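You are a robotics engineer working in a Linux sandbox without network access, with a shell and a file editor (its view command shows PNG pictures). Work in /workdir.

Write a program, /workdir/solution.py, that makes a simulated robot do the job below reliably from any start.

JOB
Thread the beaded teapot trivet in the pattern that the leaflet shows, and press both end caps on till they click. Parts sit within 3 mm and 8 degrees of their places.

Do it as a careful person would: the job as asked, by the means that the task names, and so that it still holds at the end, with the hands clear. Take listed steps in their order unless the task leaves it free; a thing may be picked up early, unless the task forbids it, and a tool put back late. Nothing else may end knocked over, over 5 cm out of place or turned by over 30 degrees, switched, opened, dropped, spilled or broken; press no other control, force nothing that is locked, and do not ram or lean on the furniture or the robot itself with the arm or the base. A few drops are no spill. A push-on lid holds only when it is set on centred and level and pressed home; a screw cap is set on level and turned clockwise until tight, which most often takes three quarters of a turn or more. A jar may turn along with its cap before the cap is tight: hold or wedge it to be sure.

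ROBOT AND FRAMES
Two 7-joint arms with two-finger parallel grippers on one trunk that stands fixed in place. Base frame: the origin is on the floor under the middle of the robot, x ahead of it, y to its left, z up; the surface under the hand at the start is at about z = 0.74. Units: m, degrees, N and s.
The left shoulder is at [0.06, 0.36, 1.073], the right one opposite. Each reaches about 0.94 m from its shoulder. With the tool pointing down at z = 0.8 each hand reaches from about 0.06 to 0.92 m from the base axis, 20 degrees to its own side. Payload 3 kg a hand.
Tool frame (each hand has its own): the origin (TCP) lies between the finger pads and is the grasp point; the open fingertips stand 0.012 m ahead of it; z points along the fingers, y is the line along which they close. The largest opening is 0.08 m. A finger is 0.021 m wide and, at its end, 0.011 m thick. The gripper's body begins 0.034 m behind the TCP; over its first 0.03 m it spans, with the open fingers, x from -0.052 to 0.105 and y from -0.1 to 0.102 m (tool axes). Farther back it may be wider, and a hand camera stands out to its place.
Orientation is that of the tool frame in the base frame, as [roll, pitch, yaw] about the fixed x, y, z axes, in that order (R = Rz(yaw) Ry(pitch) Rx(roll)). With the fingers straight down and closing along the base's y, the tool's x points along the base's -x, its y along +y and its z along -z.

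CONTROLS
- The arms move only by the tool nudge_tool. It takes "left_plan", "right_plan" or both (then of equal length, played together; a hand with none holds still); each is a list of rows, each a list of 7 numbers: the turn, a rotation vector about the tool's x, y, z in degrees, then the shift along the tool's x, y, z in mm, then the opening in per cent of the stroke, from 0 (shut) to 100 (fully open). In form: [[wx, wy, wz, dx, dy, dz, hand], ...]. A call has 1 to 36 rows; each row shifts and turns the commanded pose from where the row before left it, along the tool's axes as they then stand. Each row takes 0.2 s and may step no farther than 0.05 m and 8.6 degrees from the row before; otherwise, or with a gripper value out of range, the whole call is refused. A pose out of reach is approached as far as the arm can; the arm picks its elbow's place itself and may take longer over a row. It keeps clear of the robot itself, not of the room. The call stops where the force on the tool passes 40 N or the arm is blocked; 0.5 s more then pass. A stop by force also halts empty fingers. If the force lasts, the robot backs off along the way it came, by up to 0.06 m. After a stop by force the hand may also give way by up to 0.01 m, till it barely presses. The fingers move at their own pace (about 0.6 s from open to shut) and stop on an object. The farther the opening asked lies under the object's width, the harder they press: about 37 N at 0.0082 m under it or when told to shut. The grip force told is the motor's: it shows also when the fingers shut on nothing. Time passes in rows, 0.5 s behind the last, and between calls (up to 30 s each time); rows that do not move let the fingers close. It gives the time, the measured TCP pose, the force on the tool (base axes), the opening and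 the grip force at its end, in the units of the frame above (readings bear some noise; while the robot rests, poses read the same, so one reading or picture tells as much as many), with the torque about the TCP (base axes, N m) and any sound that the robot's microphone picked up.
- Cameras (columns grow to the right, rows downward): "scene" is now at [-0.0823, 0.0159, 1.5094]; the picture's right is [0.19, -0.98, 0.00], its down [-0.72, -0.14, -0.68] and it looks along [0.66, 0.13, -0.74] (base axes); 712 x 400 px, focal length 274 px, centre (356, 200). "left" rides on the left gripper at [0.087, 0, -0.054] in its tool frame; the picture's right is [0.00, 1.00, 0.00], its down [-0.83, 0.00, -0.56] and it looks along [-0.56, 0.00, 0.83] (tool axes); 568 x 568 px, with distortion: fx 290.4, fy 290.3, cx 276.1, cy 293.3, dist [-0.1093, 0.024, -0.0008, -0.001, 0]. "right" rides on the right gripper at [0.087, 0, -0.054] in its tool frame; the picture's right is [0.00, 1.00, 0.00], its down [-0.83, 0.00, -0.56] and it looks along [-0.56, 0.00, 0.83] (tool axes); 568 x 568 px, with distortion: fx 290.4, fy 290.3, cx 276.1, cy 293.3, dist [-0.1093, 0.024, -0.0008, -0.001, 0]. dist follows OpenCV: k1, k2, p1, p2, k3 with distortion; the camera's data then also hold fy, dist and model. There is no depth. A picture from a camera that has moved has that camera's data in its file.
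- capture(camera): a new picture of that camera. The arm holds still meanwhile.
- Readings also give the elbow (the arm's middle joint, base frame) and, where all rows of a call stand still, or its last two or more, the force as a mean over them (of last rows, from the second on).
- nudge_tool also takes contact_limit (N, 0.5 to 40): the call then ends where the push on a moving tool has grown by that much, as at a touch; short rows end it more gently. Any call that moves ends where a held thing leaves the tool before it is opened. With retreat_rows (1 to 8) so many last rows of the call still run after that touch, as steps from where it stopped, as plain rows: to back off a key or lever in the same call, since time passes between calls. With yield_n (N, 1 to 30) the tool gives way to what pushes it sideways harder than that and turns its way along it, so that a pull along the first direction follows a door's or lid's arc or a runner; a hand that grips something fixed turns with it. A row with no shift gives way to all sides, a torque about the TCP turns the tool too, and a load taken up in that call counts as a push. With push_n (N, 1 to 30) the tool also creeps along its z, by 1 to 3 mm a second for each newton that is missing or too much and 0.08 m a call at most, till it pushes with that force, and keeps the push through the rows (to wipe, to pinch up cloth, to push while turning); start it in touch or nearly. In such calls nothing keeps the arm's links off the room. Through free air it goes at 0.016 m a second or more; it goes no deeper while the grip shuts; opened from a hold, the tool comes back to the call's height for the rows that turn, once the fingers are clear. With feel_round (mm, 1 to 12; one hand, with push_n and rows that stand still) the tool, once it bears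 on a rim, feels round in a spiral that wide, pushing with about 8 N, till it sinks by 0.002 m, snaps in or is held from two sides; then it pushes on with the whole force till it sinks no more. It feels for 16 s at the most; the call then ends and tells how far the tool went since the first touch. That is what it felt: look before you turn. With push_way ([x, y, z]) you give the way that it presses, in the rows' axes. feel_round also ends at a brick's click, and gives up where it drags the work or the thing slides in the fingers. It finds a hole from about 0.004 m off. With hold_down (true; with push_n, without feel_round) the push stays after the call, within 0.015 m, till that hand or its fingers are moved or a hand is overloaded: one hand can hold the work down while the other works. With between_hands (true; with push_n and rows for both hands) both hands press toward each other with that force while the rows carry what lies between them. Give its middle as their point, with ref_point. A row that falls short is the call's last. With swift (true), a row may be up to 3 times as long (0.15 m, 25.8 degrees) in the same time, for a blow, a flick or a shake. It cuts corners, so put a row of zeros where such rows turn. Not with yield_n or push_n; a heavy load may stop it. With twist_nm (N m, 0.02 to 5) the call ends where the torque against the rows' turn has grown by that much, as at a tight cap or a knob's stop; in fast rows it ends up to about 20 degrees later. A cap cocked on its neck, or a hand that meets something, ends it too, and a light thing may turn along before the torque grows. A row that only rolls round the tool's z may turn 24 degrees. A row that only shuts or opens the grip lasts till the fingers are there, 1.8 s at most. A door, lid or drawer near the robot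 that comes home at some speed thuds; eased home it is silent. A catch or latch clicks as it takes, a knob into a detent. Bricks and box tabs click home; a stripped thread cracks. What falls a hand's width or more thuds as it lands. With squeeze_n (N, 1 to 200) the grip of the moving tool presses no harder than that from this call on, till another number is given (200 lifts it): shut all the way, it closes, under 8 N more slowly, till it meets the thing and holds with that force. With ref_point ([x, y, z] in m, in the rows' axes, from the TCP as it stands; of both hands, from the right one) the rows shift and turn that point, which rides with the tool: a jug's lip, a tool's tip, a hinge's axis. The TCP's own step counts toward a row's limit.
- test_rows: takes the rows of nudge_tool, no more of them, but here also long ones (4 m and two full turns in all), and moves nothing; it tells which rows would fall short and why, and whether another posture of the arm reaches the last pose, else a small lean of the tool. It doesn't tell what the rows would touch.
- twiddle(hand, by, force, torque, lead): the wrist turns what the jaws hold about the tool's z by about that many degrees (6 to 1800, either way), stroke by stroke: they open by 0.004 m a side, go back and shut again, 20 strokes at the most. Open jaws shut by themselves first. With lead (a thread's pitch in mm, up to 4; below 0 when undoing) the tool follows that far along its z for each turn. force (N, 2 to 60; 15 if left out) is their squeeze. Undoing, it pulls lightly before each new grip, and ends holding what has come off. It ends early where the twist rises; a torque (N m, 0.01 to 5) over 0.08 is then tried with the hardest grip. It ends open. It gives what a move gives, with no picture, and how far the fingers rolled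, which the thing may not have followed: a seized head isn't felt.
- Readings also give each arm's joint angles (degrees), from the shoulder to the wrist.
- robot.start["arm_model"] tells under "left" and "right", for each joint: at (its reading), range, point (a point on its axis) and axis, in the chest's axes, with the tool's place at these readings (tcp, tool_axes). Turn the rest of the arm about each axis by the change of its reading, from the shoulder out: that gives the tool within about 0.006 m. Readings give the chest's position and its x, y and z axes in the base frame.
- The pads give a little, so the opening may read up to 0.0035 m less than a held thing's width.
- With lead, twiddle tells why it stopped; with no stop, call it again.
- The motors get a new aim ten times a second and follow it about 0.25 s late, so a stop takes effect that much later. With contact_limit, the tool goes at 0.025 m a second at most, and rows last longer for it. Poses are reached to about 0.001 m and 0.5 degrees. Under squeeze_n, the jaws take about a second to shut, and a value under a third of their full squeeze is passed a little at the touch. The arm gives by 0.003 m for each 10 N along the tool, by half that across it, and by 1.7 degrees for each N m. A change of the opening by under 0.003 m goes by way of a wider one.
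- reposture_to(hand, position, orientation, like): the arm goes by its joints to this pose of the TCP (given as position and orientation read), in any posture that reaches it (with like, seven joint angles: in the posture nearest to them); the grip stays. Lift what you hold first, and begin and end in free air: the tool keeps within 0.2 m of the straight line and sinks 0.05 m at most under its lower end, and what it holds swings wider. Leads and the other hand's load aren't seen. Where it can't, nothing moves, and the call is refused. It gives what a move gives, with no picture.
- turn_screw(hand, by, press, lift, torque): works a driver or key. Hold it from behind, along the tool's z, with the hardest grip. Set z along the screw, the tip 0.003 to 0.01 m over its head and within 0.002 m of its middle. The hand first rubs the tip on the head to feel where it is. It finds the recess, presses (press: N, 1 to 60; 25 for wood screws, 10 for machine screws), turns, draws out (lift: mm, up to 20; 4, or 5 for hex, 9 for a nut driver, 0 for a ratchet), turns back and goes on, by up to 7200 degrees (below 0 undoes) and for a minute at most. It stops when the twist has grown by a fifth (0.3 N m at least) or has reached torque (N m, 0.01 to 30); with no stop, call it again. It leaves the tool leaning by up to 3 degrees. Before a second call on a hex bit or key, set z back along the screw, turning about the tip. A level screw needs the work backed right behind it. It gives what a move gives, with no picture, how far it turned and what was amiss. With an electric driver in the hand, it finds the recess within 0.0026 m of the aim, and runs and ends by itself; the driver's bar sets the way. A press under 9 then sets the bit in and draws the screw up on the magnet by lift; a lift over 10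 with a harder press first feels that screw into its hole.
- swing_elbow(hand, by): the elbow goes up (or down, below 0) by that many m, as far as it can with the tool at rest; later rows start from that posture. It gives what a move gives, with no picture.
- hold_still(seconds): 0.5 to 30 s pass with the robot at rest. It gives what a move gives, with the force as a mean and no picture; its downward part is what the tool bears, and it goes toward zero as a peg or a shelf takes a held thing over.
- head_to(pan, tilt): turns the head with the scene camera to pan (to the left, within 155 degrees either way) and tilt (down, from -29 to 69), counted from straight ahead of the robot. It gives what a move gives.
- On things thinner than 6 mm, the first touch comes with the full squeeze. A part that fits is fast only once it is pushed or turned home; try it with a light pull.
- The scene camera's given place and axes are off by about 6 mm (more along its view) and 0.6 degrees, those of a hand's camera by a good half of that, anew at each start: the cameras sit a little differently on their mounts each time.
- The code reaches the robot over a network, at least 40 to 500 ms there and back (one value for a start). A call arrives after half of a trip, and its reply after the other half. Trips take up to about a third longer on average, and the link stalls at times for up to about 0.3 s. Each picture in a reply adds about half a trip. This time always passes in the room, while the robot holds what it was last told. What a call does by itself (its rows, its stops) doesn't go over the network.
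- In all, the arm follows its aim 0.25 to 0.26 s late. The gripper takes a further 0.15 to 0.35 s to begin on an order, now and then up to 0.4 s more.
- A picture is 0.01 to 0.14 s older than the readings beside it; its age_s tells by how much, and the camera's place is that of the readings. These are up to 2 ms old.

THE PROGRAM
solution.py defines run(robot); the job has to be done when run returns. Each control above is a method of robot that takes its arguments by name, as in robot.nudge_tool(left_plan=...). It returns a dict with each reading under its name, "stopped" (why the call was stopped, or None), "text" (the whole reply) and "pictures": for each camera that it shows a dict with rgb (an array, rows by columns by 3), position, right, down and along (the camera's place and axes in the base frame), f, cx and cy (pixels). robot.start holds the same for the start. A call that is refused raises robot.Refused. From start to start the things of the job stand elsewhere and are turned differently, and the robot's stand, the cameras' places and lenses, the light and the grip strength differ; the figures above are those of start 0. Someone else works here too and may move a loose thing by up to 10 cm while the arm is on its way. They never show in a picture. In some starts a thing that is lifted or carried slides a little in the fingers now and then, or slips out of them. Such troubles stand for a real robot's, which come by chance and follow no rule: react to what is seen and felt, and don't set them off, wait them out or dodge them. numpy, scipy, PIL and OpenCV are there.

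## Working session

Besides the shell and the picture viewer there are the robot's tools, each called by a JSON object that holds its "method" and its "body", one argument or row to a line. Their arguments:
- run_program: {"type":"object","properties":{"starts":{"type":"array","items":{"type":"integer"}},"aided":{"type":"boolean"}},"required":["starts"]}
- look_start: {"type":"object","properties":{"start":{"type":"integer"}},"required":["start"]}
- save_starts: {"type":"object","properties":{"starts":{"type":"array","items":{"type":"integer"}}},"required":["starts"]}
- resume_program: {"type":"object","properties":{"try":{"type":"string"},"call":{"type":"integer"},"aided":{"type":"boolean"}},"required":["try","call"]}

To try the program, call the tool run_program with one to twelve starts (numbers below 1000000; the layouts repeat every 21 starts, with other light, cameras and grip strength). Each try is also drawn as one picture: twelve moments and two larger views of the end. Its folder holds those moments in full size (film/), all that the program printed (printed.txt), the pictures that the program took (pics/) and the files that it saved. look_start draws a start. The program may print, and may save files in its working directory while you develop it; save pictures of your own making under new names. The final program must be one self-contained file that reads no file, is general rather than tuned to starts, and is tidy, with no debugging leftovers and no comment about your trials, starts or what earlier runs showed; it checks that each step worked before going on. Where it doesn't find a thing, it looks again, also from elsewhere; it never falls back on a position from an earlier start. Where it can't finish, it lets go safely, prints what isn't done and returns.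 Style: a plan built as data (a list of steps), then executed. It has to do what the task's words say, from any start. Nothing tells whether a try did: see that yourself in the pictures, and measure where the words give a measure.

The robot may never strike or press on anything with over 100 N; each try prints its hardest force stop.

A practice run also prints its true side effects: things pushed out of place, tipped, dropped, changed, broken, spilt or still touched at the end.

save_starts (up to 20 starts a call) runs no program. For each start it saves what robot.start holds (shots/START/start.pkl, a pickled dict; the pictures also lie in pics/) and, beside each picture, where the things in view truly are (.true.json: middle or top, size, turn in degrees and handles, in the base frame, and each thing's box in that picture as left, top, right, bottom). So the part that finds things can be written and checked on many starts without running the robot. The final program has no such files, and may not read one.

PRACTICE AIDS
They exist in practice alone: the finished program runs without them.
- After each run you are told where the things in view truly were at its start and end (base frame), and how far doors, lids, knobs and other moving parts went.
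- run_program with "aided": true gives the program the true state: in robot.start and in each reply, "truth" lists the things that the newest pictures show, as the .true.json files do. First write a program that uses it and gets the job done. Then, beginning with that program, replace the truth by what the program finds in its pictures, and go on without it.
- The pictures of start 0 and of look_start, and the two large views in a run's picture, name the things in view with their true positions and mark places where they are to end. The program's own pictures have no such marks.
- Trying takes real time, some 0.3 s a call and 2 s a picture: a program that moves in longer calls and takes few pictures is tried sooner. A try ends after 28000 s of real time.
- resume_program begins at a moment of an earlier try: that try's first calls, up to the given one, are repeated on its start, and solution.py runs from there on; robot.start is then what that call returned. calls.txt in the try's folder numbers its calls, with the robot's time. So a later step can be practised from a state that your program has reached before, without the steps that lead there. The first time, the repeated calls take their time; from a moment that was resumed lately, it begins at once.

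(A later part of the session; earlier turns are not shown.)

```bash
cd /workdir && cat src/e_arm.py src/f_world.py
```

```text
# ---------------------------------------------------------------- arms

UPPER_ARM, UPPER_ARM_SLANT, FOREARM, FOREARM_SLANT = 0.3266, 14.6, 0.3927, 12.1
WRIST_BACK, WRIST_OFFSET = 0.207, 0.088
MAX_SPAN = 0.714
STROKE = 0.080
FINGERTIP = 0.0115
TRAVEL_Z = 0.935
GENTLE, FIRM = 3, 200  # squeezes; a round part that slips from a hard squeeze shoots away


class Trouble(Exception):
    """A step did not work; it may be tried again after a new look."""


class DeadEnd(Trouble):
    """A step did not work, and another try would change nothing."""


class Arm:
    """One arm: what it reaches, how it moves, and what its camera sees."""

    def __init__(self, robot, name):
        self.robot, self.name = robot, name
        self.side = 1.0 if name == "left" else -1.0
        self.reply = robot.start
        self.shoulder = np.add(robot.start["chest position"], robot.start["arm_model"][name]["point"][0])
        self.pose = self.measured(0.0)
        self.opening = min(self.gap, STROKE)
        self.mount = np.zeros(6)
        self.error = self.misreading = np.zeros(3)
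        self.rest = np.array([0.40, self.side * 0.44, 1.04, 0, 0, 0])
        self.max_span = MAX_SPAN
        self.clicks = 0

    def reading(self, key):
        return self.reply[f"{self.name}_{key}"]

    @property
    def gap(self):
        return self.reading("finger_gap")

    def measured(self, yaw_near):
        axes = Rotation.from_euler("xyz", self.reading("orientation"), degrees=True).as_matrix()
        return pose_from(self.reading("position"), axes, yaw_near)

    def posture(self, poses, swivel=0.0):
        """Wrist centre, forearm direction and the wrist's outward direction; with the elbow up, or swung aside."""
        along = tool_axes(poses)[..., 2]
        back = poses[..., :3] - WRIST_BACK * along
        forearm = back - self.shoulder
        for _ in range(5):
            outward = unit(forearm - dot(forearm, along)[..., None] * along)
            wrist = back - WRIST_OFFSET * outward
            line = unit(wrist - self.shoulder)
            span = np.linalg.norm(wrist - self.shoulder, axis=-1, keepdims=True)
            cosine = (span ** 2 + FOREARM ** 2 - UPPER_ARM ** 2) / (2 * span * FOREARM)
            dip = np.arccos(np.clip(cosine, -1, 1)) + np.radians(FOREARM_SLANT)
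            up = unit(UP - line * line[..., 2:])
            up = up * np.cos(np.radians(swivel)) + np.cross(line, up) * np.sin(np.radians(swivel))
            forearm = line * np.cos(dip) - up * np.sin(dip)
        return wrist, forearm, outward

    def joints(self, poses):
        """The joint angles with the elbow up, and the distance from the shoulder to the wrist."""
        wrist, forearm, outward = self.posture(poses)
        axes = tool_axes(poses)
        span = np.linalg.norm(wrist - self.shoulder, axis=-1)
        heading = np.degrees(np.arctan2(forearm[..., 1], forearm[..., 0]))
        cosine = (span ** 2 - UPPER_ARM ** 2 - FOREARM ** 2) / (2 * UPPER_ARM * FOREARM)
        elbow = np.degrees(np.arccos(np.clip(cosine, -1, 1))) + UPPER_ARM_SLANT + FOREARM_SLANT
        level, hinge = np.cross(UP, forearm), np.cross(forearm, axes[..., 2])
        roll = np.degrees(np.arctan2(dot(np.cross(hinge, level), forearm), dot(hinge, level)))
        twist = np.degrees(np.arctan2(-dot(outward, axes[..., 1]), -dot(outward, axes[..., 0])))
        twist += 360 * np.round((poses[..., 3] - heading - twist) / 360)
        return np.stack([-self.side * heading, angle_between(forearm, UP) - elbow, 0 * span, elbow, self.side * roll,
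                         angle_between(forearm, axes[..., 2]), self.side * twist], axis=-1), span

    def reaches(self, poses, spare=0.0, least_bend=17):
        joints, span = self.joints(poses)
        bend = joints[..., 5] + 14 * np.all(np.abs(poses[..., 4:]) < 2, axis=-1)
        return (span < self.max_span - spare) & (span > 0.27) & (bend > least_bend) & (np.abs(joints[..., 6] + 45) < 152)

    def inward(self, pose):
        """The level way from a pose toward the shoulder."""
        return unit((self.shoulder - pose[:3]) * [1, 1, 0])

    def send(self, rows, **options):
        self.reply = self.robot.nudge_tool(**{f"{self.name}_plan": rows}, **options)
        self.clicks += any(sound in str(self.reply.get("heard")) for sound in ("snap", "click"))
        return self.reply

    def line_to(self, goal, step):
        """Poses along a straight line that ease off toward its end."""
        turn = np.linalg.norm(goal[3:] - self.pose[3:]) + 0.3 * np.abs(goal[4:] - self.pose[4:]).sum()
        length = max(np.linalg.norm(goal[:3] - self.pose[:3]) / step, turn / 7.5, 1e-6)
        tail = [share for share in (0.5, 0.2, 0.06) if share < 0.6 * length]
        while sum(tail) > 0.8 * length:
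            tail.pop(0)
        count = int(np.ceil(length - sum(tail)))
        shares = np.cumsum([(length - sum(tail)) / count] * count + tail) / length
        return self.pose + shares[:, None] * (goal - self.pose)

    def follow(self, path, **options):
        """Moves through poses, one to a row.  True if it got to the last, False if it was stopped or fell short."""
        for first in range(0, len(path), 36):
            poses = np.vstack([self.pose, path[first:first + 36]])
            axes = tool_axes(poses)
            turns = Rotation.from_matrix(axes[:-1].transpose(0, 2, 1) @ axes[1:]).as_rotvec(degrees=True)
            shifts = np.einsum("nij,ni->nj", axes[:-1], np.diff(poses[:, :3], axis=0)) * 1000
            grip = np.full((len(turns), 1), 100 * self.opening / STROKE)
            reply = self.send(np.hstack([turns, shifts, grip]).tolist(), **options)
            now = self.measured(poses[-1, 3])
            astray = np.linalg.norm(now[:3] - poses[-1, :3]) > 0.012 or np.abs(now[3:] - poses[-1, 3:]).max() > 4
            if reply["stopped"] or "out of reach" in reply["text"] or astray:
                self.pose = self.measured((poses[-1, 3] + self.pose[3]) / 2)
                return False
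            self.pose = poses[-1]
        return True

    def move(self, goal, step=0.04, **options):
        return self.follow(self.line_to(np.asarray(goal, float), step), **options)

    def set_opening(self, opening, squeeze=FIRM):
        self.opening = float(np.clip(opening, 0.0, STROKE))
        self.send([[0, 0, 0, 0, 0, 0, 100 * self.opening / STROKE]] * 2, squeeze_n=squeeze)

    def press(self, force):
        """From a touch, presses along the fingers and then lifts off."""
        grip = 100 * self.opening / STROKE
        self.send([[0, 0, 0, 0, 0, 0, grip]] * 8, push_n=force)
        note('push', force, self.reply.get("heard"), self.reading('contact_force'), self.reading('position'), self.reply['stopped'])
        self.send([[0, 0, 0, 0, 0, -5, grip]] * 7)
        self.pose = self.measured(self.pose[3])

    def raise_elbow(self):
        """Wide turns of the wrist take the elbow aside, where the arm reaches less and is in its own way."""
        if abs(self.reading("joint angles")[2]) > 30:
            before = self.reading("joint angles")
            self.reply = self.robot.swing_elbow(hand=self.name, by=0.3)
            note('elbow', self.name, before, self.reading("joint angles"), np.subtract(self.reading('position'), self.pose[:3]) * 1000)

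    def centre_elbow(self):
        """Brings the elbow right to the top, where it is known how near the wrist comes to things."""
        if abs(self.reading("joint angles")[2]) > 4:
            before = self.reading("joint angles")
            orientation = Rotation.from_matrix(tool_axes(self.pose)).as_euler("xyz", degrees=True)
            with suppress(self.robot.Refused):
                self.reply = self.robot.reposture_to(hand=self.name, position=self.pose[:3].tolist(), orientation=orientation.tolist(),
                                                     like=self.joints(self.pose)[0].tolist())
            note('centred', self.name, before, self.reading("joint angles"), np.subtract(self.reading('position'), self.pose[:3]) * 1000)

    def look(self):
        """Takes a picture; its camera also tells where the hand truly is."""
        view = View(self.robot.capture(camera=self.name)["pictures"][self.name], self.mount, self.gap)
        self.error = view.tool_place - self.pose[:3]
        self.misreading = view.tool_place - self.reading("position")
        return view

    def true_place(self):
        return self.reading("position") + self.misreading

    def aim(self, pose):
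        """What to command for the hand to be at a pose near its last picture."""
        return shifted(pose, -self.error)

    def go(self, goal, step=0.04):
        """Moves through free air, where nothing ought to stop the hand."""
        for _ in range(3):
            if self.move(goal, step):
                return
            if self.reply["stopped"]:
                raise Trouble(f"the {self.name} hand was stopped: {self.reply['stopped']}")
        self.max_span -= 0.002
        raise Trouble(f"the {self.name} hand did not get there")

    def rise(self, step=0.03):
        if self.pose[2] < TRAVEL_Z - 0.003:
            self.go(at_height(self.pose, TRAVEL_Z), step)

    def travel(self, goal, elbow_up=False):
        """Goes up, across above the trivet, and down to a pose; by way of a nearer place if the reach asks it."""
        self.rise()
        self.raise_elbow()
        above = at_height(goal, max(goal[2], TRAVEL_Z))
        path = self.pose + np.linspace(0.05, 0.95, 19)[:, None] * (above - self.pose)
        if not self.reaches(path, spare=-0.002, least_bend=5).all():
            near = self.shoulder - 0.58 * self.inward(above)
            near[2] = max(above[2], self.pose[2])
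            for pose in (self.pose, above):
                self.go(np.array([*near, np.clip(pose[3] * self.side, -180, 60) * self.side, 0, 0]))
        self.go(above)
        if above[2] > goal[2]:
            self.raise_elbow()
            if elbow_up:
                self.centre_elbow()
            self.go(goal, 0.03)

    def viewpoint(self, target, yaw, pitch, distance, lowest=TRAVEL_Z, slant=22):
        """A pose within reach from which the camera has the target in the clear part of its picture."""
        pose = np.array([0, 0, 0, yaw, pitch, 0], float)
        sight = CAMERA_PLACE + distance * np.array([-np.sin(np.radians(slant)), 0.0, np.cos(np.radians(slant))])
        pose[:3] = target - tool_axes(pose) @ sight
        pose[2] = max(pose[2], lowest)
        nearer = (shifted(pose, pull * self.inward(pose)) for pull in np.arange(0.0, 0.3, 0.01))
        return next((pose for pose in nearer if self.reaches(pose, spare=0.01)), None)

    @property
    def parked(self):
        return np.linalg.norm(self.pose[:3] - self.rest[:3]) < 0.02

    def park(self):
        if not self.parked:
            self.travel(self.rest)
# ---------------------------------------------------------------- what is where


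@dataclass(eq=False)
class Part:
    """A loose part.  The last of its axes runs through its hole; a bar's first runs along it."""
    kind: Kind
    centre: np.ndarray
    axes: np.ndarray = field(default_factory=lambda: np.eye(3))
    evidence: list = field(default_factory=list)
    seen_in: object = None  # the name of the last view that showed it
    inspected: bool = False
    credit: float = 0.0

    @property
    def tilt(self):
        return angle_between(self.axes[:, 2], UP)

    @property
    def is_upright(self):
        return self.tilt < (3.5 if self.kind.shape == "bar" else 14)

    @property
    def size(self):
        return np.array([BAR_LENGTH if self.kind.shape == "bar" else self.kind.width, self.kind.width, self.kind.height])

    @property
    def upright_size(self):
        """How tall the part is as it lies."""
        if self.kind.shape == "bar":
            return np.abs(self.axes[2, 1:]) @ (self.kind.width, self.kind.height)
        return self.kind.height if self.is_upright else self.kind.width

    @property
    def grip_width(self):
        """How wide the part is as it lies."""
        return np.abs(self.axes[2, 1:]) @ (self.kind.height, self.kind.width) if self.kind.shape == "bar" else self.kind.width

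    @property
    def grip_width_in_hand(self):
        return self.kind.height if self.kind.shape == "bar" and abs(self.axes[1, 2]) > 0.7 else self.kind.width

    @property
    def trust(self):
        if self.kind.shape == "bar":
            return 3.0
        return self.credit + sum(seen.worth for seen in self.evidence)

    def distance_to(self, other):
        return np.linalg.norm(self.spheres(0)[:, None, :2] - other.spheres(0)[:, :2], axis=-1).min()

    def set_axis(self, axis):
        self.axes = np.column_stack([*across(axis), axis])

    def judge_axis(self, views):
        """Finds how a bead or cap lies.  A bead that hides its hole is on its side."""
        if self.kind is CAP:
            axis, score = cap_axis(self.centre, views)
            note('axis', self.kind.name, axis, round(score, 2), len(views))
            self.set_axis(axis if score > 5 + 2 * len(views) else UP)
        else:
            axis, score = bead_axis(self.kind, self.centre, views)
            note('axis', self.kind.name, axis, round(score, 2), len(views))
            self.set_axis(axis if score > 0.25 else unit([0.0, 1.0, 0.01]))
        if self.is_upright:
            self.set_axis(UP)

    def square_in_hand(self, width):
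        """What closing fingers do to a part given in the tool frame: they centre it, and square a bar."""
        self.centre[1] = 0.0
        if self.kind.shape == "bar":
            way = unit(self.axes[:, 0] * [1, 0, 1])
            closing = 1 if width == self.kind.width else 2
            pressed = np.array([0.0, np.copysign(1, self.axes[1, closing]), 0.0])
            self.axes = bar_axes(way, pressed if closing == 2 else np.cross(way, pressed))

    def settle(self):
        """How a part comes to lie when it is let go of on the board."""
        self.credit = 1.0
        if self.kind.shape == "bar":
            way = unit(self.axes[:, 0] * [1, 1, 0])
            self.axes = bar_axes(way, UP if self.tilt < 45 else np.cross(way, UP))
        elif self.tilt < 25:
            self.set_axis(UP)

    def spheres(self, margin):
        """The part as spheres [x, y, z, radius]."""
        if self.kind.shape != "bar":
            return np.array([[*self.centre, self.kind.width / 2 + margin]])
        half = self.size / 2 - 0.002
        local = np.array(list(product(np.linspace(-1, 1, 26), np.linspace(-1, 1, 3), (-1, 1)))) * half
        return spheres(self.centre + local @ self.axes.T, 0.0025 + margin)


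def spheres(points, radius):
    points = np.asarray(points, float).reshape(-1, 3)
    return np.column_stack([points, np.full(len(points), radius)])


def line(start, end, step=0.004):
    return np.linspace(start, end, int(np.linalg.norm(np.subtract(end, start)) / step) + 2)


def seat_of(step):
    """The height of the middle of the pattern's part at this step, once it is on."""
    kind, rod = PATTERN[step]
    below = [k.height for k, r in PATTERN[:step] if r is None or r == (rod or 0)]
    return BASE_Z + sum(below) + kind.height / 2


class World:
    """The board, the row of rods with what is on it, and the loose parts."""

    def __init__(self, board):
        self.board = board
        self.frame = np.array([*(board + JIG_PLACE), 0.0])
        self.done = 0
        self.parts = []
        self.failed = []
        self.last_place = {}

    def seated(self, step):
        """The part of a step of the pattern, in its place on the rods."""
        kind, rod = PATTERN[step]
        if rod is None:
            return Part(kind, np.array([*self.frame[:2], seat_of(step)]), bar_axes(row_way(self.frame)))
        return Part(kind, rod_point(self.frame, rod, seat_of(step)))

    def covered(self):
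        """Up to what height each rod is filled."""
        return [BASE_Z + sum(k.height for k, r in PATTERN[:self.done] if r in (None, rod)) for rod in range(4)]

    def trivet_box(self, top=None):
        """The room that the trivet takes, as high as it is built or up to some height."""
        low = np.array([self.frame[0] - 0.013, self.frame[1] - 0.078, BASE_Z])
        return np.array([low, [low[0] + 0.026, low[1] + 0.156, (top or max(self.covered())) + 0.001]])

    def wanted(self, kind):
        return sum(k is kind for k, _ in PATTERN[self.done:])

    def loose(self, kind):
        """The parts of a kind that are surely there, the best seen first."""
        parts = sorted((p for p in self.parts if p.kind is kind), key=lambda p: -p.trust)
        return [p for p in parts if p.trust > 0.9][:self.wanted(kind)]

    def all_loose(self):
        return [part for kind in ROUND_KINDS + BAR_KINDS for part in self.loose(kind)]

    def missing(self):
        return [kind for kind in ROUND_KINDS + BAR_KINDS if len(self.loose(kind)) < self.wanted(kind)]

    def without(self, part):
        """The world as it would be with a part taken away."""
        other = copy(self)
        other.parts = [p for p in self.parts if p is not part]
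        return other

    def forget(self, part):
        self.parts.remove(part)
        self.last_place[part.kind] = part.centre

    def in_jig(self, places):
        return np.all(np.abs(places[..., :2] - self.board - JIG_PLACE) < JIG_HALF + 0.004, axis=-1)

    def taken(self, places):
        """Places where the jig or a bar is, so that no bead or cap can be."""
        taken = self.in_jig(places)
        for bar in (p for p in self.parts if p.kind.shape == "bar"):
            offset = (places - bar.centre) * [1, 1, 0]
            along = offset @ bar.axes[:, 0]
            aside = np.linalg.norm(offset - along[..., None] * bar.axes[:, 0], axis=-1)
            taken = taken | (np.abs(along) < BAR_LENGTH / 2 + 0.004) & (aside < 0.015)
        return taken

    def notice(self, views):
        """Brings the loose parts up to date with new pictures."""
        for kind in BAR_KINDS:
            if self.wanted(kind):
                self.notice_bar(kind, views)
        for view in views:
            self.notice_round_parts(view)

    def notice_round_parts(self, view):
        for sighting in find_round_parts(view, self.board, self.taken):
            near = [p for p in self.parts if p.kind is sighting.kind and sighting.miss(p.centre) < 0.012]
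            part = min(near, key=lambda p: sighting.miss(p.centre), default=None)
            if part is None:
                part = Part(sighting.kind, sighting.point)
                self.parts.append(part)
            elif part.seen_in == view.name:
                continue
            elif sighting.miss(part.centre) > 0.003:
                if sighting.support < 0.85:
                    continue
                part.evidence, part.inspected = [], False
            part.evidence = part.evidence[-5:] + [sighting.evidence()]
            part.centre, part.seen_in = locate(part.kind, part.evidence, self.board), view.name
        for part in [p for p in self.parts if p.kind.shape != "bar" and p.seen_in != view.name]:
            if self.in_plain_sight(view, part, part.centre) and blob_score(view, part.kind, part.centre) < 0.15:
                self.forget(part)

    def in_plain_sight(self, view, part, point):
        """Whether nothing that is known hides a point of a part from a camera."""
        ray, distance = unit(point - view.place), np.linalg.norm(point - view.place)
        others = self.standing([p for p in self.parts if p is not part], self.done)
        offsets = others[:, :3] - view.place
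        hides = (np.linalg.norm(np.cross(offsets, ray), axis=1) < others[:, 3] + 0.002) & (offsets @ ray < distance)
        return distance < 0.33 and ray[2] < -0.5 and not hides.any() and view.sees(point + circle(ray, 8) * 0.012).all()

    def notice_bar(self, kind, views):
        known = next((p for p in self.parts if p.kind is kind), None)
        leeway = np.array([0.01, 0.01, 0.002, 2.0, 8.0])

        def confirmed(centre, axes, slack):
            holes = [hole for view in views if np.linalg.norm(view.place - centre) < 0.36
                     for hole in sight_holes(view, kind, centre, axes, slack)]
            level = bar_axes(unit(axes[:, 0] * [1, 1, 0]))
            resting = np.array([*centre[:2], BOARD_Z + kind.height / 2 if centre[2] > BOARD_Z else centre[2]])
            return fit_bar(kind, resting, level, holes, leeway) if holes else (centre, axes, [])

        def count(holes):
            return len({number for number, _, _ in holes})

        if known is not None and known.tilt < 30:
            centre, axes, holes = confirmed(known.centre, known.axes, 0.004)
            expected = sum(any(self.in_plain_sight(view, known, mouth) for view in views)
                           for mouth in hole_mouths(kind, known.centre, known.axes))
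            if count(holes) >= max(2, expected):
                known.centre, known.axes = centre, axes
                return
            if expected < 2:
                return
        guesses = [guess for view in views if (guess := find_bar(view, kind, self.board, self.in_jig))]
        fits = [confirmed(centre, axes, 0.006) for centre, axes in guesses]
        centre, axes, holes = max(fits, key=lambda fit: len(fit[2]), default=(None, None, []))
        found = (centre, axes) if count(holes) >= 3 else None
        if found is None and len(views) > 1:
            found = find_tipped_bar(views, kind, self.board, self.in_jig, self.trivet_box(ROD_TIPS.max()))
        if found is not None:
            self.parts = [p for p in self.parts if p is not known] + [Part(kind, *found)]
        elif known is not None and known.tilt < 30:
            self.forget(known)

    def standing(self, parts, steps):
        """The rods, the pattern's first steps on them, and loose parts, as spheres with a safety margin."""
        rods = [spheres(line(rod_point(self.frame, rod, BASE_Z), rod_point(self.frame, rod, tip - 0.002), 0.005), 0.0055)
                for rod, tip in enumerate(ROD_TIPS)]
        return np.concatenate(rods + [self.seated(step).spheres(0.002) for step in range(steps)]
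                              + [part.spheres(0.001) for part in parts])

    def fixtures(self):
        """The jig and the pegs as spheres."""
        middle = self.board + JIG_PLACE
        jig = [[*(middle + (JIG_HALF - 0.002) * (u, v)), JIG_Z - 0.002]
               for u, v in product(np.linspace(-1, 1, 7), np.linspace(-1, 1, 29))]
        pegs = [[*(self.board + peg), BOARD_Z + 0.003] for peg in PEGS]
        return np.concatenate([spheres(jig, 0.0035), spheres(pegs, 0.0045)])

    def surroundings(self):
        """The ropes and the board's edges as spheres."""
        x, y = self.board
        ropes = [spheres(line([x + dx, y + start, TABLE_Z + 0.0078], [x + dx, y + end, TABLE_Z + 0.0078]), radius)
                 for dx, start, end, radius in ROPES]
        corners = [[*(self.board + BOARD_HALF * sign), BOARD_Z] for sign in ((-1, -1), (1, -1), (1, 1), (-1, 1))]
        return np.concatenate(ropes + [spheres(line(a, b, 0.006), 0.0005) for a, b in zip(corners, corners[1:])])

    def distance_to_rods(self, part):
        rods = np.array([rod_point(self.frame, rod, 0.0)[:2] for rod in range(4)])
        return np.linalg.norm(part.spheres(0)[:, None, :2] - rods, axis=-1).min()

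    def obstacles(self, without, finished=False, loose=True):
        """All that a hand must keep clear of; with the trivet as it is now, or as it will be."""
        others = [part for part in self.parts if loose and part is not without]
        steps = len(PATTERN) - 1 if finished else self.done
        return np.concatenate([self.standing(others, steps), self.fixtures(), self.surroundings()])
```

{"method": "run_program", "body": {
  "starts": [3,6,10,1]
}}

```text
start 3: the program ran to its end; ended at 225 s after 84 calls; force stops 0; side effects: tv spacer is still touched; picture: runs/027_start3/film.png
truly, at the start (base frame, m): large red bead middle [0.656, -0.187, 0.763], turned 65.0 degrees; large cream bead middle [0.679, -0.323, 0.763], turned 42.0 degrees; large cream bead middle [0.749, -0.234, 0.763], turned 28.0 degrees; large red bead middle [0.787, 0.206, 0.763], turned -103.0 degrees; large black bead middle [0.839, -0.214, 0.763], turned 75.0 degrees; large green bead middle [0.665, 0.329, 0.763], turned 107.0 degrees; large green bead middle [0.65, -0.27, 0.763], turned 21.0 degrees; large black bead middle [0.531, -0.27, 0.763], turned -180.0 degrees; large black bead middle [0.562, 0.315, 0.763], turned -16.0 degrees; large green bead middle [0.715, 0.301, 0.763], turned -52.0 degrees; large green bead middle [0.659, 0.38, 0.763], turned -89.0 degrees; large black bead middle [0.786, 0.11, 0.763], turned 12.0 degrees; large red bead middle [0.764, -0.28, 0.763], turned -106.0 degrees; large cream bead middle [0.512, 0.278, 0.763], turned -116.0 degrees; large cream bead middle [0.697, 0.094, 0.763], turned -30.0 degrees; large red bead middle [0.536, -0.196, 0.763], turned 150.0 degrees
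truly, at the end (base frame, m): large red bead middle [0.656, -0.187, 0.763], turned 65.0 degrees; large cream bead middle [0.679, -0.323, 0.763], turned 42.0 degrees; large cream bead middle [0.749, -0.234, 0.763], turned 28.0 degrees; large red bead middle [0.787, 0.206, 0.763], turned -103.0 degrees; large black bead middle [0.715, -0.269, 0.763], turned 85.0 degrees; large green bead middle [0.665, 0.329, 0.763], turned 107.0 degrees; large green bead middle [0.65, -0.27, 0.763], turned 21.0 degrees; large black bead middle [0.531, -0.27, 0.763], turned -180.0 degrees; large black bead middle [0.562, 0.315, 0.763], turned -16.0 degrees; large green bead middle [0.715, 0.301, 0.763], turned -52.0 degrees; large green bead middle [0.659, 0.38, 0.763], turned -89.0 degrees; large black bead middle [0.786, 0.11, 0.763], turned 12.0 degrees; large cream bead middle [0.512, 0.278, 0.763], turned -116.0 degrees; large cream bead middle [0.73, 0.092, 0.763], turned -13.0 degrees; large red bead middle [0.536, -0.196, 0.763], turned 150.0 degrees; thin pale bar middle [0.844, 0.019, 0.785], turned 180.0 degrees
Traceback (most recent call last):
  File "solution.py", line 2206, in run
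    _run(_PX)
    ~~~~^^^^^
  File "solution.py", line 2163, in run
    trouble = carry_out(job, skill, arguments)
  File "solution.py", line 2150, in carry_out
    skill(*arguments)
    ~~~~~^^^^^^^^^^^^
  File "solution.py", line 2012, in make_room
    self.relocate(part)
    ~~~~~~~~~~~~~^^^^^^
  File "solution.py", line 1987, in relocate
    return self.rake(part)
           ~~~~~~~~~^^^^^^
  File "solution.py", line 1969, in rake
    world.forget(part)
    ~~~~~~~~~~~~^^^^^^
  File "solution.py", line 1053, in forget
    self.parts.remove(part)
    ~~~~~~~~~~~~~~~~~^^^^^^
ValueError: list.remove(x): x not in list
calls 84 pics 23 real s 244 cpu 48

start 6: the program ran to its end; ended at 696 s after 252 calls; force stops 0; side effects: none; picture: runs/027_start6/film.png
truly, at the start (base frame, m): large red bead middle [0.909, 0.18, 0.752], turned 41.0 degrees; large cream bead middle [0.588, -0.219, 0.763], turned 115.0 degrees; large cream bead middle [0.742, -0.13, 0.763], turned -2.0 degrees; large red bead middle [0.612, 0.443, 0.763], turned 20.0 degrees; large black bead middle [0.731, 0.179, 0.763], turned -7.0 degrees; large green bead middle [0.669, 0.482, 0.763], turned -38.0 degrees; large green bead middle [0.827, 0.004, 0.763], turned 160.0 degrees; large black bead middle [0.514, 0.1, 0.763], turned -52.0 degrees; large black bead middle [0.726, 0.432, 0.763], turned -3.0 degrees; large green bead middle [0.519, 0.324, 0.763], turned 86.0 degrees; large green bead middle [0.748, 0.283, 0.763], turned -39.0 degrees; large black bead middle [0.574, 0.347, 0.763], turned 47.0 degrees; large red bead middle [0.521, -0.024, 0.763], turned -27.0 degrees; large cream bead middle [0.523, 0.396, 0.763], turned -27.0 degrees; large cream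 bead middle [0.747, 0.353, 0.763], turned -52.0 degrees; large red bead middle [0.747, 0.029, 0.763], turned -91.0 degrees
truly, at the end (base frame, m): large cream bead middle [0.588, -0.219, 0.763], turned 115.0 degrees; large cream bead middle [0.742, -0.13, 0.763], turned -2.0 degrees; large red bead middle [0.612, 0.443, 0.763], turned 20.0 degrees; large green bead middle [0.669, 0.482, 0.763], turned -38.0 degrees; large green bead middle [0.73, -0.015, 0.763], turned -169.0 degrees; large black bead middle [0.514, 0.1, 0.763], turned -52.0 degrees; large green bead middle [0.519, 0.324, 0.763], turned 86.0 degrees; large black bead middle [0.574, 0.347, 0.763], turned 47.0 degrees; large red bead middle [0.521, -0.024, 0.763], turned -27.0 degrees; large cream bead middle [0.523, 0.396, 0.763], turned -27.0 degrees; large red bead middle [0.747, 0.029, 0.763], turned -91.0 degrees; thin pale bar middle [0.596, 0.0, 0.757], turned -90.0 degrees; thick dark bar middle [0.821, 0.256, 0.76], turned 90.0 degrees; wooden end cap middle [0.542, -0.065, 0.762], turned -91.0 degrees; blue napkin middle [0.632, -0.467, 0.754]
The trivet is threaded and both end caps are on.
calls 252 pics 53 real s 714 cpu 138

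start 10: the program ran to its end; ended at 434 s after 147 calls; force stops 0; side effects: none; picture: runs/027_start10/film.png
truly, at the start (base frame, m): large red bead middle [0.673, 0.04, 0.763], turned -94.0 degrees; large cream bead middle [0.796, -0.004, 0.763], turned 4.0 degrees; large cream bead middle [0.561, 0.146, 0.763], turned 7.0 degrees; large red bead middle [0.779, 0.221, 0.763], turned -110.0 degrees; large black bead middle [0.483, -0.001, 0.763], turned 31.0 degrees; large green bead middle [0.831, 0.295, 0.752], turned 77.0 degrees; large green bead middle [0.685, -0.02, 0.763], turned 85.0 degrees; large black bead middle [0.57, -0.273, 0.763], turned 160.0 degrees; large black bead middle [0.734, 0.219, 0.763], turned 96.0 degrees; large green bead middle [0.532, 0.481, 0.763], turned 135.0 degrees; large green bead middle [0.465, 0.355, 0.763], turned 113.0 degrees; large black bead middle [0.473, 0.432, 0.763], turned -89.0 degrees; large red bead middle [0.543, -0.219, 0.763], turned 121.0 degrees; large cream bead middle [0.711, 0.284, 0.763], turned -20.0 degrees; large cream bead middle [0.765, 0.179, 0.763], turned -171.0 degrees; large red bead middle [0.461, -0.105, 0.763], turned 148.0 degrees
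truly, at the end (base frame, m): large red bead middle [0.673, 0.04, 0.763], turned -94.0 degrees; large cream bead middle [0.724, -0.109, 0.763], turned 2.0 degrees; large cream bead middle [0.546, 0.237, 0.763], turned 6.0 degrees; large black bead middle [0.483, -0.001, 0.763], turned 31.0 degrees; large green bead middle [0.685, -0.02, 0.763], turned 85.0 degrees; large black bead middle [0.57, -0.273, 0.763], turned 160.0 degrees; large green bead middle [0.532, 0.481, 0.763], turned 135.0 degrees; large green bead middle [0.465, 0.355, 0.763], turned 113.0 degrees; large black bead middle [0.473, 0.432, 0.763], turned -89.0 degrees; large red bead middle [0.543, -0.219, 0.763], turned 121.0 degrees; large red bead middle [0.461, -0.105, 0.763], turned 148.0 degrees; thin pale bar middle [0.544, -0.035, 0.757], turned 90.0 degrees; thick dark bar middle [0.67, 0.337, 0.76], turned -9.0 degrees; wooden end cap middle [0.694, -0.064, 0.761], turned -123.0 degrees; blue napkin middle [0.582, -0.517, 0.754]
The trivet is threaded and both end caps are on.
calls 147 pics 34 real s 499 cpu 137

start 1: the program ran to its end; ended at 452 s after 173 calls; force stops 0; side effects: none; picture: runs/027_start1/film.png
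truly, at the start (base frame, m): large red bead middle [0.781, -0.02, 0.763], turned 13.0 degrees; large cream bead middle [0.557, -0.092, 0.763], turned -4.0 degrees; large cream bead middle [0.689, 0.006, 0.763], turned 106.0 degrees; large red bead middle [0.657, 0.475, 0.763], turned 93.0 degrees; large black bead middle [0.702, -0.053, 0.763], turned -63.0 degrees; large green bead middle [0.731, 0.357, 0.763], turned 81.0 degrees; large green bead middle [0.562, -0.202, 0.763], turned -157.0 degrees; large black bead middle [0.647, 0.08, 0.763], turned 21.0 degrees; large black bead middle [0.615, 0.189, 0.763], turned 117.0 degrees; large green bead middle [0.605, 0.514, 0.763], turned -118.0 degrees; large green bead middle [0.599, 0.307, 0.763], turned 116.0 degrees; large black bead middle [0.721, 0.508, 0.763], turned -28.0 degrees; large red bead middle [0.682, -0.204, 0.763], turned -149.0 degrees; large cream bead middle [0.888, 0.354, 0.763], turned -176.0 degrees; large cream bead middle [0.753, 0.424, 0.763], turned -12.0 degrees; large red bead middle [0.775, -0.107, 0.763], turned 124.0 degrees
truly, at the end (base frame, m): large red bead middle [0.645, -0.104, 0.763], turned 10.0 degrees; large cream bead middle [0.557, -0.092, 0.763], turned -4.0 degrees; large cream bead middle [0.689, 0.006, 0.763], turned 106.0 degrees; large red bead middle [0.657, 0.475, 0.763], turned 93.0 degrees; large black bead middle [0.702, -0.053, 0.763], turned -63.0 degrees; large green bead middle [0.731, 0.357, 0.763], turned 81.0 degrees; large green bead middle [0.562, -0.202, 0.763], turned -157.0 degrees; large black bead middle [0.631, 0.076, 0.763], turned 11.0 degrees; large black bead middle [0.615, 0.189, 0.763], turned 117.0 degrees; large green bead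 middle [0.599, 0.307, 0.763], turned 116.0 degrees; large red bead middle [0.682, -0.204, 0.763], turned -149.0 degrees; large cream bead middle [0.825, 0.376, 0.763], turned -175.0 degrees; large cream bead middle [0.753, 0.424, 0.763], turned -12.0 degrees; large red bead middle [0.775, -0.107, 0.763], turned 124.0 degrees; thin pale bar middle [0.645, 0.361, 0.757], turned -90.0 degrees; thick dark bar middle [0.825, 0.212, 0.76], turned -114.0 degrees
The trivet is threaded and both end caps are on.
calls 173 pics 37 real s 459 cpu 78
```

```bash
cd /workdir && for r in 027_start3 027_start6; do echo == $r; grep -v -E "^\S+ (path|axis|gap|elbow|centred|mount) " runs/$r/notes.txt | cut -c1-230 | tail -45; done
```

```text
== 027_start3
[32]     black bead [0.7866 0.1103 0.7625] 7.2 
[32]     cream bead [0.6982 0.0943 0.7631] 6.33 
[32]     end cap [0.5272 0.0379 0.7599] 3.47 
[32]     red bead [0.7876 0.2064 0.7631] 7.2 
[32]     black bead [0.5624 0.3151 0.7631] 6.0 
[32]     green bead [0.7154 0.3013 0.7628] 4.73 
[32]     green bead [0.6594 0.38   0.7632] 4.13 
[32]     green bead [0.6654 0.3292 0.7631] 4.67 
[32]     cream bead [0.5126 0.278  0.7633] 3.33 
[37] pick cream bead [0.6982 0.0942 0.763 ] left [   0.7004    0.095     0.7678 -161.5607   -7.2726    0.632 ] 0.038400000000000004 0.0 0.09 err [ 0.4862 -0.6983 -0.952 ]
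[40] spot [   0.7324    0.0914    0.7702 -150.       -8.        0.    ] 0.09
[43] down [-0.5578  1.6669 -2.9867] stopped in row 10 (left hand): the force on the tool changed by as much as was asked; the commanded pose now lies on the row's line, as far along as the tool got [-0.6, -0.2, -0.3]
[51] pick thin pale bar [ 0.7811 -0.0904  0.757 ] right [ 0.7811 -0.0904  0.766  58.3187  0.      0.    ] 0.03399999507158766 0.0 0.06 err [ 0.031  -0.2448 -0.0971]
[54] spot [ 0.775  -0.1202  0.7696 90.      0.      0.    ] 0.12
[57] down [ 0.3672  1.0557 -2.6796] stopped in row 13 (right hand): the force on the tool changed by as much as was asked; the commanded pose now lies on the row's line, as far along as the tool got [-0.2, 0.3, 0.0]
[64] pick black bead [ 0.8394 -0.2143  0.7631] right [ 0.8394 -0.2143  0.7661 20.      0.      0.    ] 0.038400000000000004 0.6 0.06 err [-0.2501 -2.0426 -0.7003]
[67] spot [ 0.7152 -0.2699  0.7693 30.      0.      0.    ] 0.47
[70] down [ 0.4633  0.4013 -3.0298] stopped in row 11 (right hand): the force on the tool changed by as much as was asked; the commanded pose now lies on the row's line, as far along as the tool got [0.1, 0.7, -0.6]
[77] pick thin pale bar [ 0.7749 -0.1182  0.7574] right [  0.7752  -0.1785   0.7696 -89.6649  36.       0.    ] 0.0339999987173696 0.05 0.06 err [-0.1223  0.0999  0.1625]
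[80] rake thick dark bar [ 0.9092 -0.0835  0.7497] [0.9132 0.0195 0.749 ] [ 0.9132 -0.284   0.749 ] [  0.7945   0.0195   0.8164 180.      14.       0.    ] 0.8500000000000001 [0.0412 0.     0.046 ]
 890 890 890 900 900]
[84] raked [ 0.0003 -0.0011  0.0071] stopped in row 21 (right hand): the force on the tool changed by as much as was asked; the commanded pose now lies on the row's line, as far along as the tool got
[84] Traceback (most recent call last):
  File "solution.py", line 2206, in run
    _run(_PX)
    ~~~~^^^^^
  File "solution.py", line 2163, in run
    trouble = carry_out(job, skill, arguments)
  File "solution.py", line 2150, in carry_out
    skill(*arguments)
    ~~~~~^^^^^^^^^^^^
  File "solution.py", line 2012, in make_room
    self.relocate(part)
    ~~~~~~~~~~~~~^^^^^^
  File "solution.py", line 1987, in relocate
    return self.rake(part)
           ~~~~~~~~~^^^^^^
  File "solution.py", line 1969, in rake
    world.forget(part)
    ~~~~~~~~~~~~^^^^^^
  File "solution.py", line 1053, in forget
    self.parts.remove(part)
    ~~~~~~~~~~~~~~~~~^^^^^^
ValueError: list.remove(x): x not in list

== 027_start6
[147] pick thick dark bar [0.8199 0.2547 0.7598] left [  0.8199   0.2547   0.7658 -89.9081   0.       0.    ] 0.03399998627786843 0.0 0.06 err [-1.2561 -0.0269  0.0729]
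[150] spot [  0.82     0.2545   0.7677 -90.       0.       0.    ] 0.68
[153] down [ 0.1895 -0.7841 -3.2566] stopped in row 10 (left hand): the force on the tool changed by as much as was asked; the commanded pose now lies on the row's line, as far along as the tool got [0.4, 0.0, 0.3]
[160] pick thick dark bar [0.8202 0.2544 0.76  ] left [  0.8202   0.2544   0.766  -89.9495   0.       0.    ] 0.034000000281319005 0.0 0.06 err [ 0.3407 -1.1732 -0.6995]
[163] spot [  0.82     0.2558   0.77   -90.       0.       0.    ] 0.68
[166] down [-0.201   1.5525 -3.3329] None [1.0, 0.2, 2.3]
[173] pick thick dark bar [0.8194 0.2563 0.76  ] left [  0.8194   0.2563   0.766  -89.9723   0.       0.    ] 0.033999987117467705 0.0 0.06 err [-0.0032 -0.7131 -0.471 ]
[176] spot [  0.82     0.2549   0.7694 -90.       0.       0.    ] 0.68
[179] down [-0.2531 -0.4698 -3.0057] stopped in row 13 (left hand): the force on the tool changed by as much as was asked; the commanded pose now lies on the row's line, as far along as the tool got [0.2, -0.4, -0.8]
[186] pick thick dark bar [0.8196 0.2547 0.7598] left [  0.8196   0.2547   0.7658 -89.9929   0.       0.    ] 0.033999995285392416 0.0 0.06 err [-0.0956  0.7327  0.1584]
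[189] spot [  0.82     0.2539   0.7679 -90.       0.       0.    ] 0.68
[192] down [ 0.4286 -0.4137 -3.2625] stopped in row 13 (left hand): the force on the tool changed by as much as was asked; the commanded pose now lies on the row's line, as far along as the tool got [-0.8, 0.2, -0.4]
[199] pick thick dark bar [0.8201 0.255  0.7599] left [  0.8201   0.255    0.7659 -89.8104   0.       0.    ] 0.03399997599592818 0.0 0.06 err [-0.8457  0.0925 -0.3953]
[202] spot [  0.82     0.2551   0.7681 -90.       0.       0.    ] 0.68
[205] down [-0.9241 -0.2399 -2.8984] stopped in row 12 (left hand): the force on the tool changed by as much as was asked; the commanded pose now lies on the row's line, as far along as the tool got [1.0, -0.4, 0.7]
[212] pick thick dark bar [0.8191 0.2545 0.7598] left [  0.8191   0.2545   0.7658 -89.7898   0.       0.    ] 0.03399999575070514 0.0 0.06 err [ 0.0987 -0.5282 -1.7971]
[215] spot [  0.82     0.2551   0.7694 -90.       0.       0.    ] 0.68
[218] down [ 0.4627  1.2363 -3.5404] stopped in row 13 (left hand): the force on the tool changed by as much as was asked; the commanded pose now lies on the row's line, as far along as the tool got [-1.5, -0.6, -0.8]
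[227] pick end cap [0.8817 0.0861 0.7503] left [   0.8748    0.0887    0.7613 -181.6472   21.2482   10.9263] 0.0337 4.36 0.06 err [-0.7537 -0.2333 -0.4453]
[230] spot [  0.5321  -0.0999   0.7716 -90.      44.      14.    ] 2.08
[233] down [ 0.4574  0.2845 -2.4815] stopped in row 9 (left hand): the force on the tool changed by as much as was asked; the commanded pose now lies on the row's line, as far along as the tool got [0.2, 0.0, 1.5]
[241] pick thin pale bar [0.5723 0.2225 0.7571] left [   0.5457    0.1926    0.7659 -131.6551    0.        0.    ] 0.03399999138361243 0.0 0.06 err [ 0.0249  0.0899 -0.0395]
[244] spot [  0.595   -0.0406   0.7695 -90.       0.       0.    ] 0.99
[247] down [ 0.5694  0.2614 -3.5306] stopped in row 12 (left hand): the force on the tool changed by as much as was asked; the commanded pose now lies on the row's line, as far along as the tool got [1.0, -0.6, -1.0]
[250] WORLD [0.685 0.155] [ 0.6544  0.1554 -0.0019]
[250]     red bead [0.7464 0.0292 0.7632] 7.07 
[250]     cream bead [ 0.7418 -0.1297  0.7632] 7.07 
[250]     cream bead [ 0.5879 -0.2184  0.7634] 4.6 
[250]     black bead [0.7298 0.1786 0.7629] 5.33 
[250]     red bead [ 0.5204 -0.0237  0.7631] 6.91 
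[250]     black bead [0.5135 0.1003 0.7629] 5.93 
[250]     black bead [0.5732 0.3474 0.7632] 7.13 
[250]     green bead [0.7479 0.2836 0.7638] 6.67 
[250]     green bead [0.5183 0.3242 0.763 ] 6.07 
[250]     red bead [0.6113 0.4433 0.7632] 6.73 
[250]     cream bead [0.747  0.3531 0.7643] 7.2 
[250]     black bead [0.7253 0.4324 0.7631] 6.8 
[250]     green bead [0.6685 0.4823 0.763 ] 6.4 
[250]     end cap [0.8371 0.3983 0.7605] 5.27 
[250]     cream bead [0.5223 0.3963 0.7632] 7.0 
[250]     red bead [0.7747 0.209  0.7633] 3.33 
[250]     green bead [ 0.7297 -0.0148  0.7631] 4.0 
[250]     thick dark bar [0.8204 0.256  0.7599] 3.0 [-0.0005  1.     -0.0022]
[250]     end cap [ 0.5411 -0.0642  0.7635] 2.4 
[250]     thin pale bar [0.5954 0.0005 0.7573] 3.0 [-0.0017 -1.     -0.0034]
```

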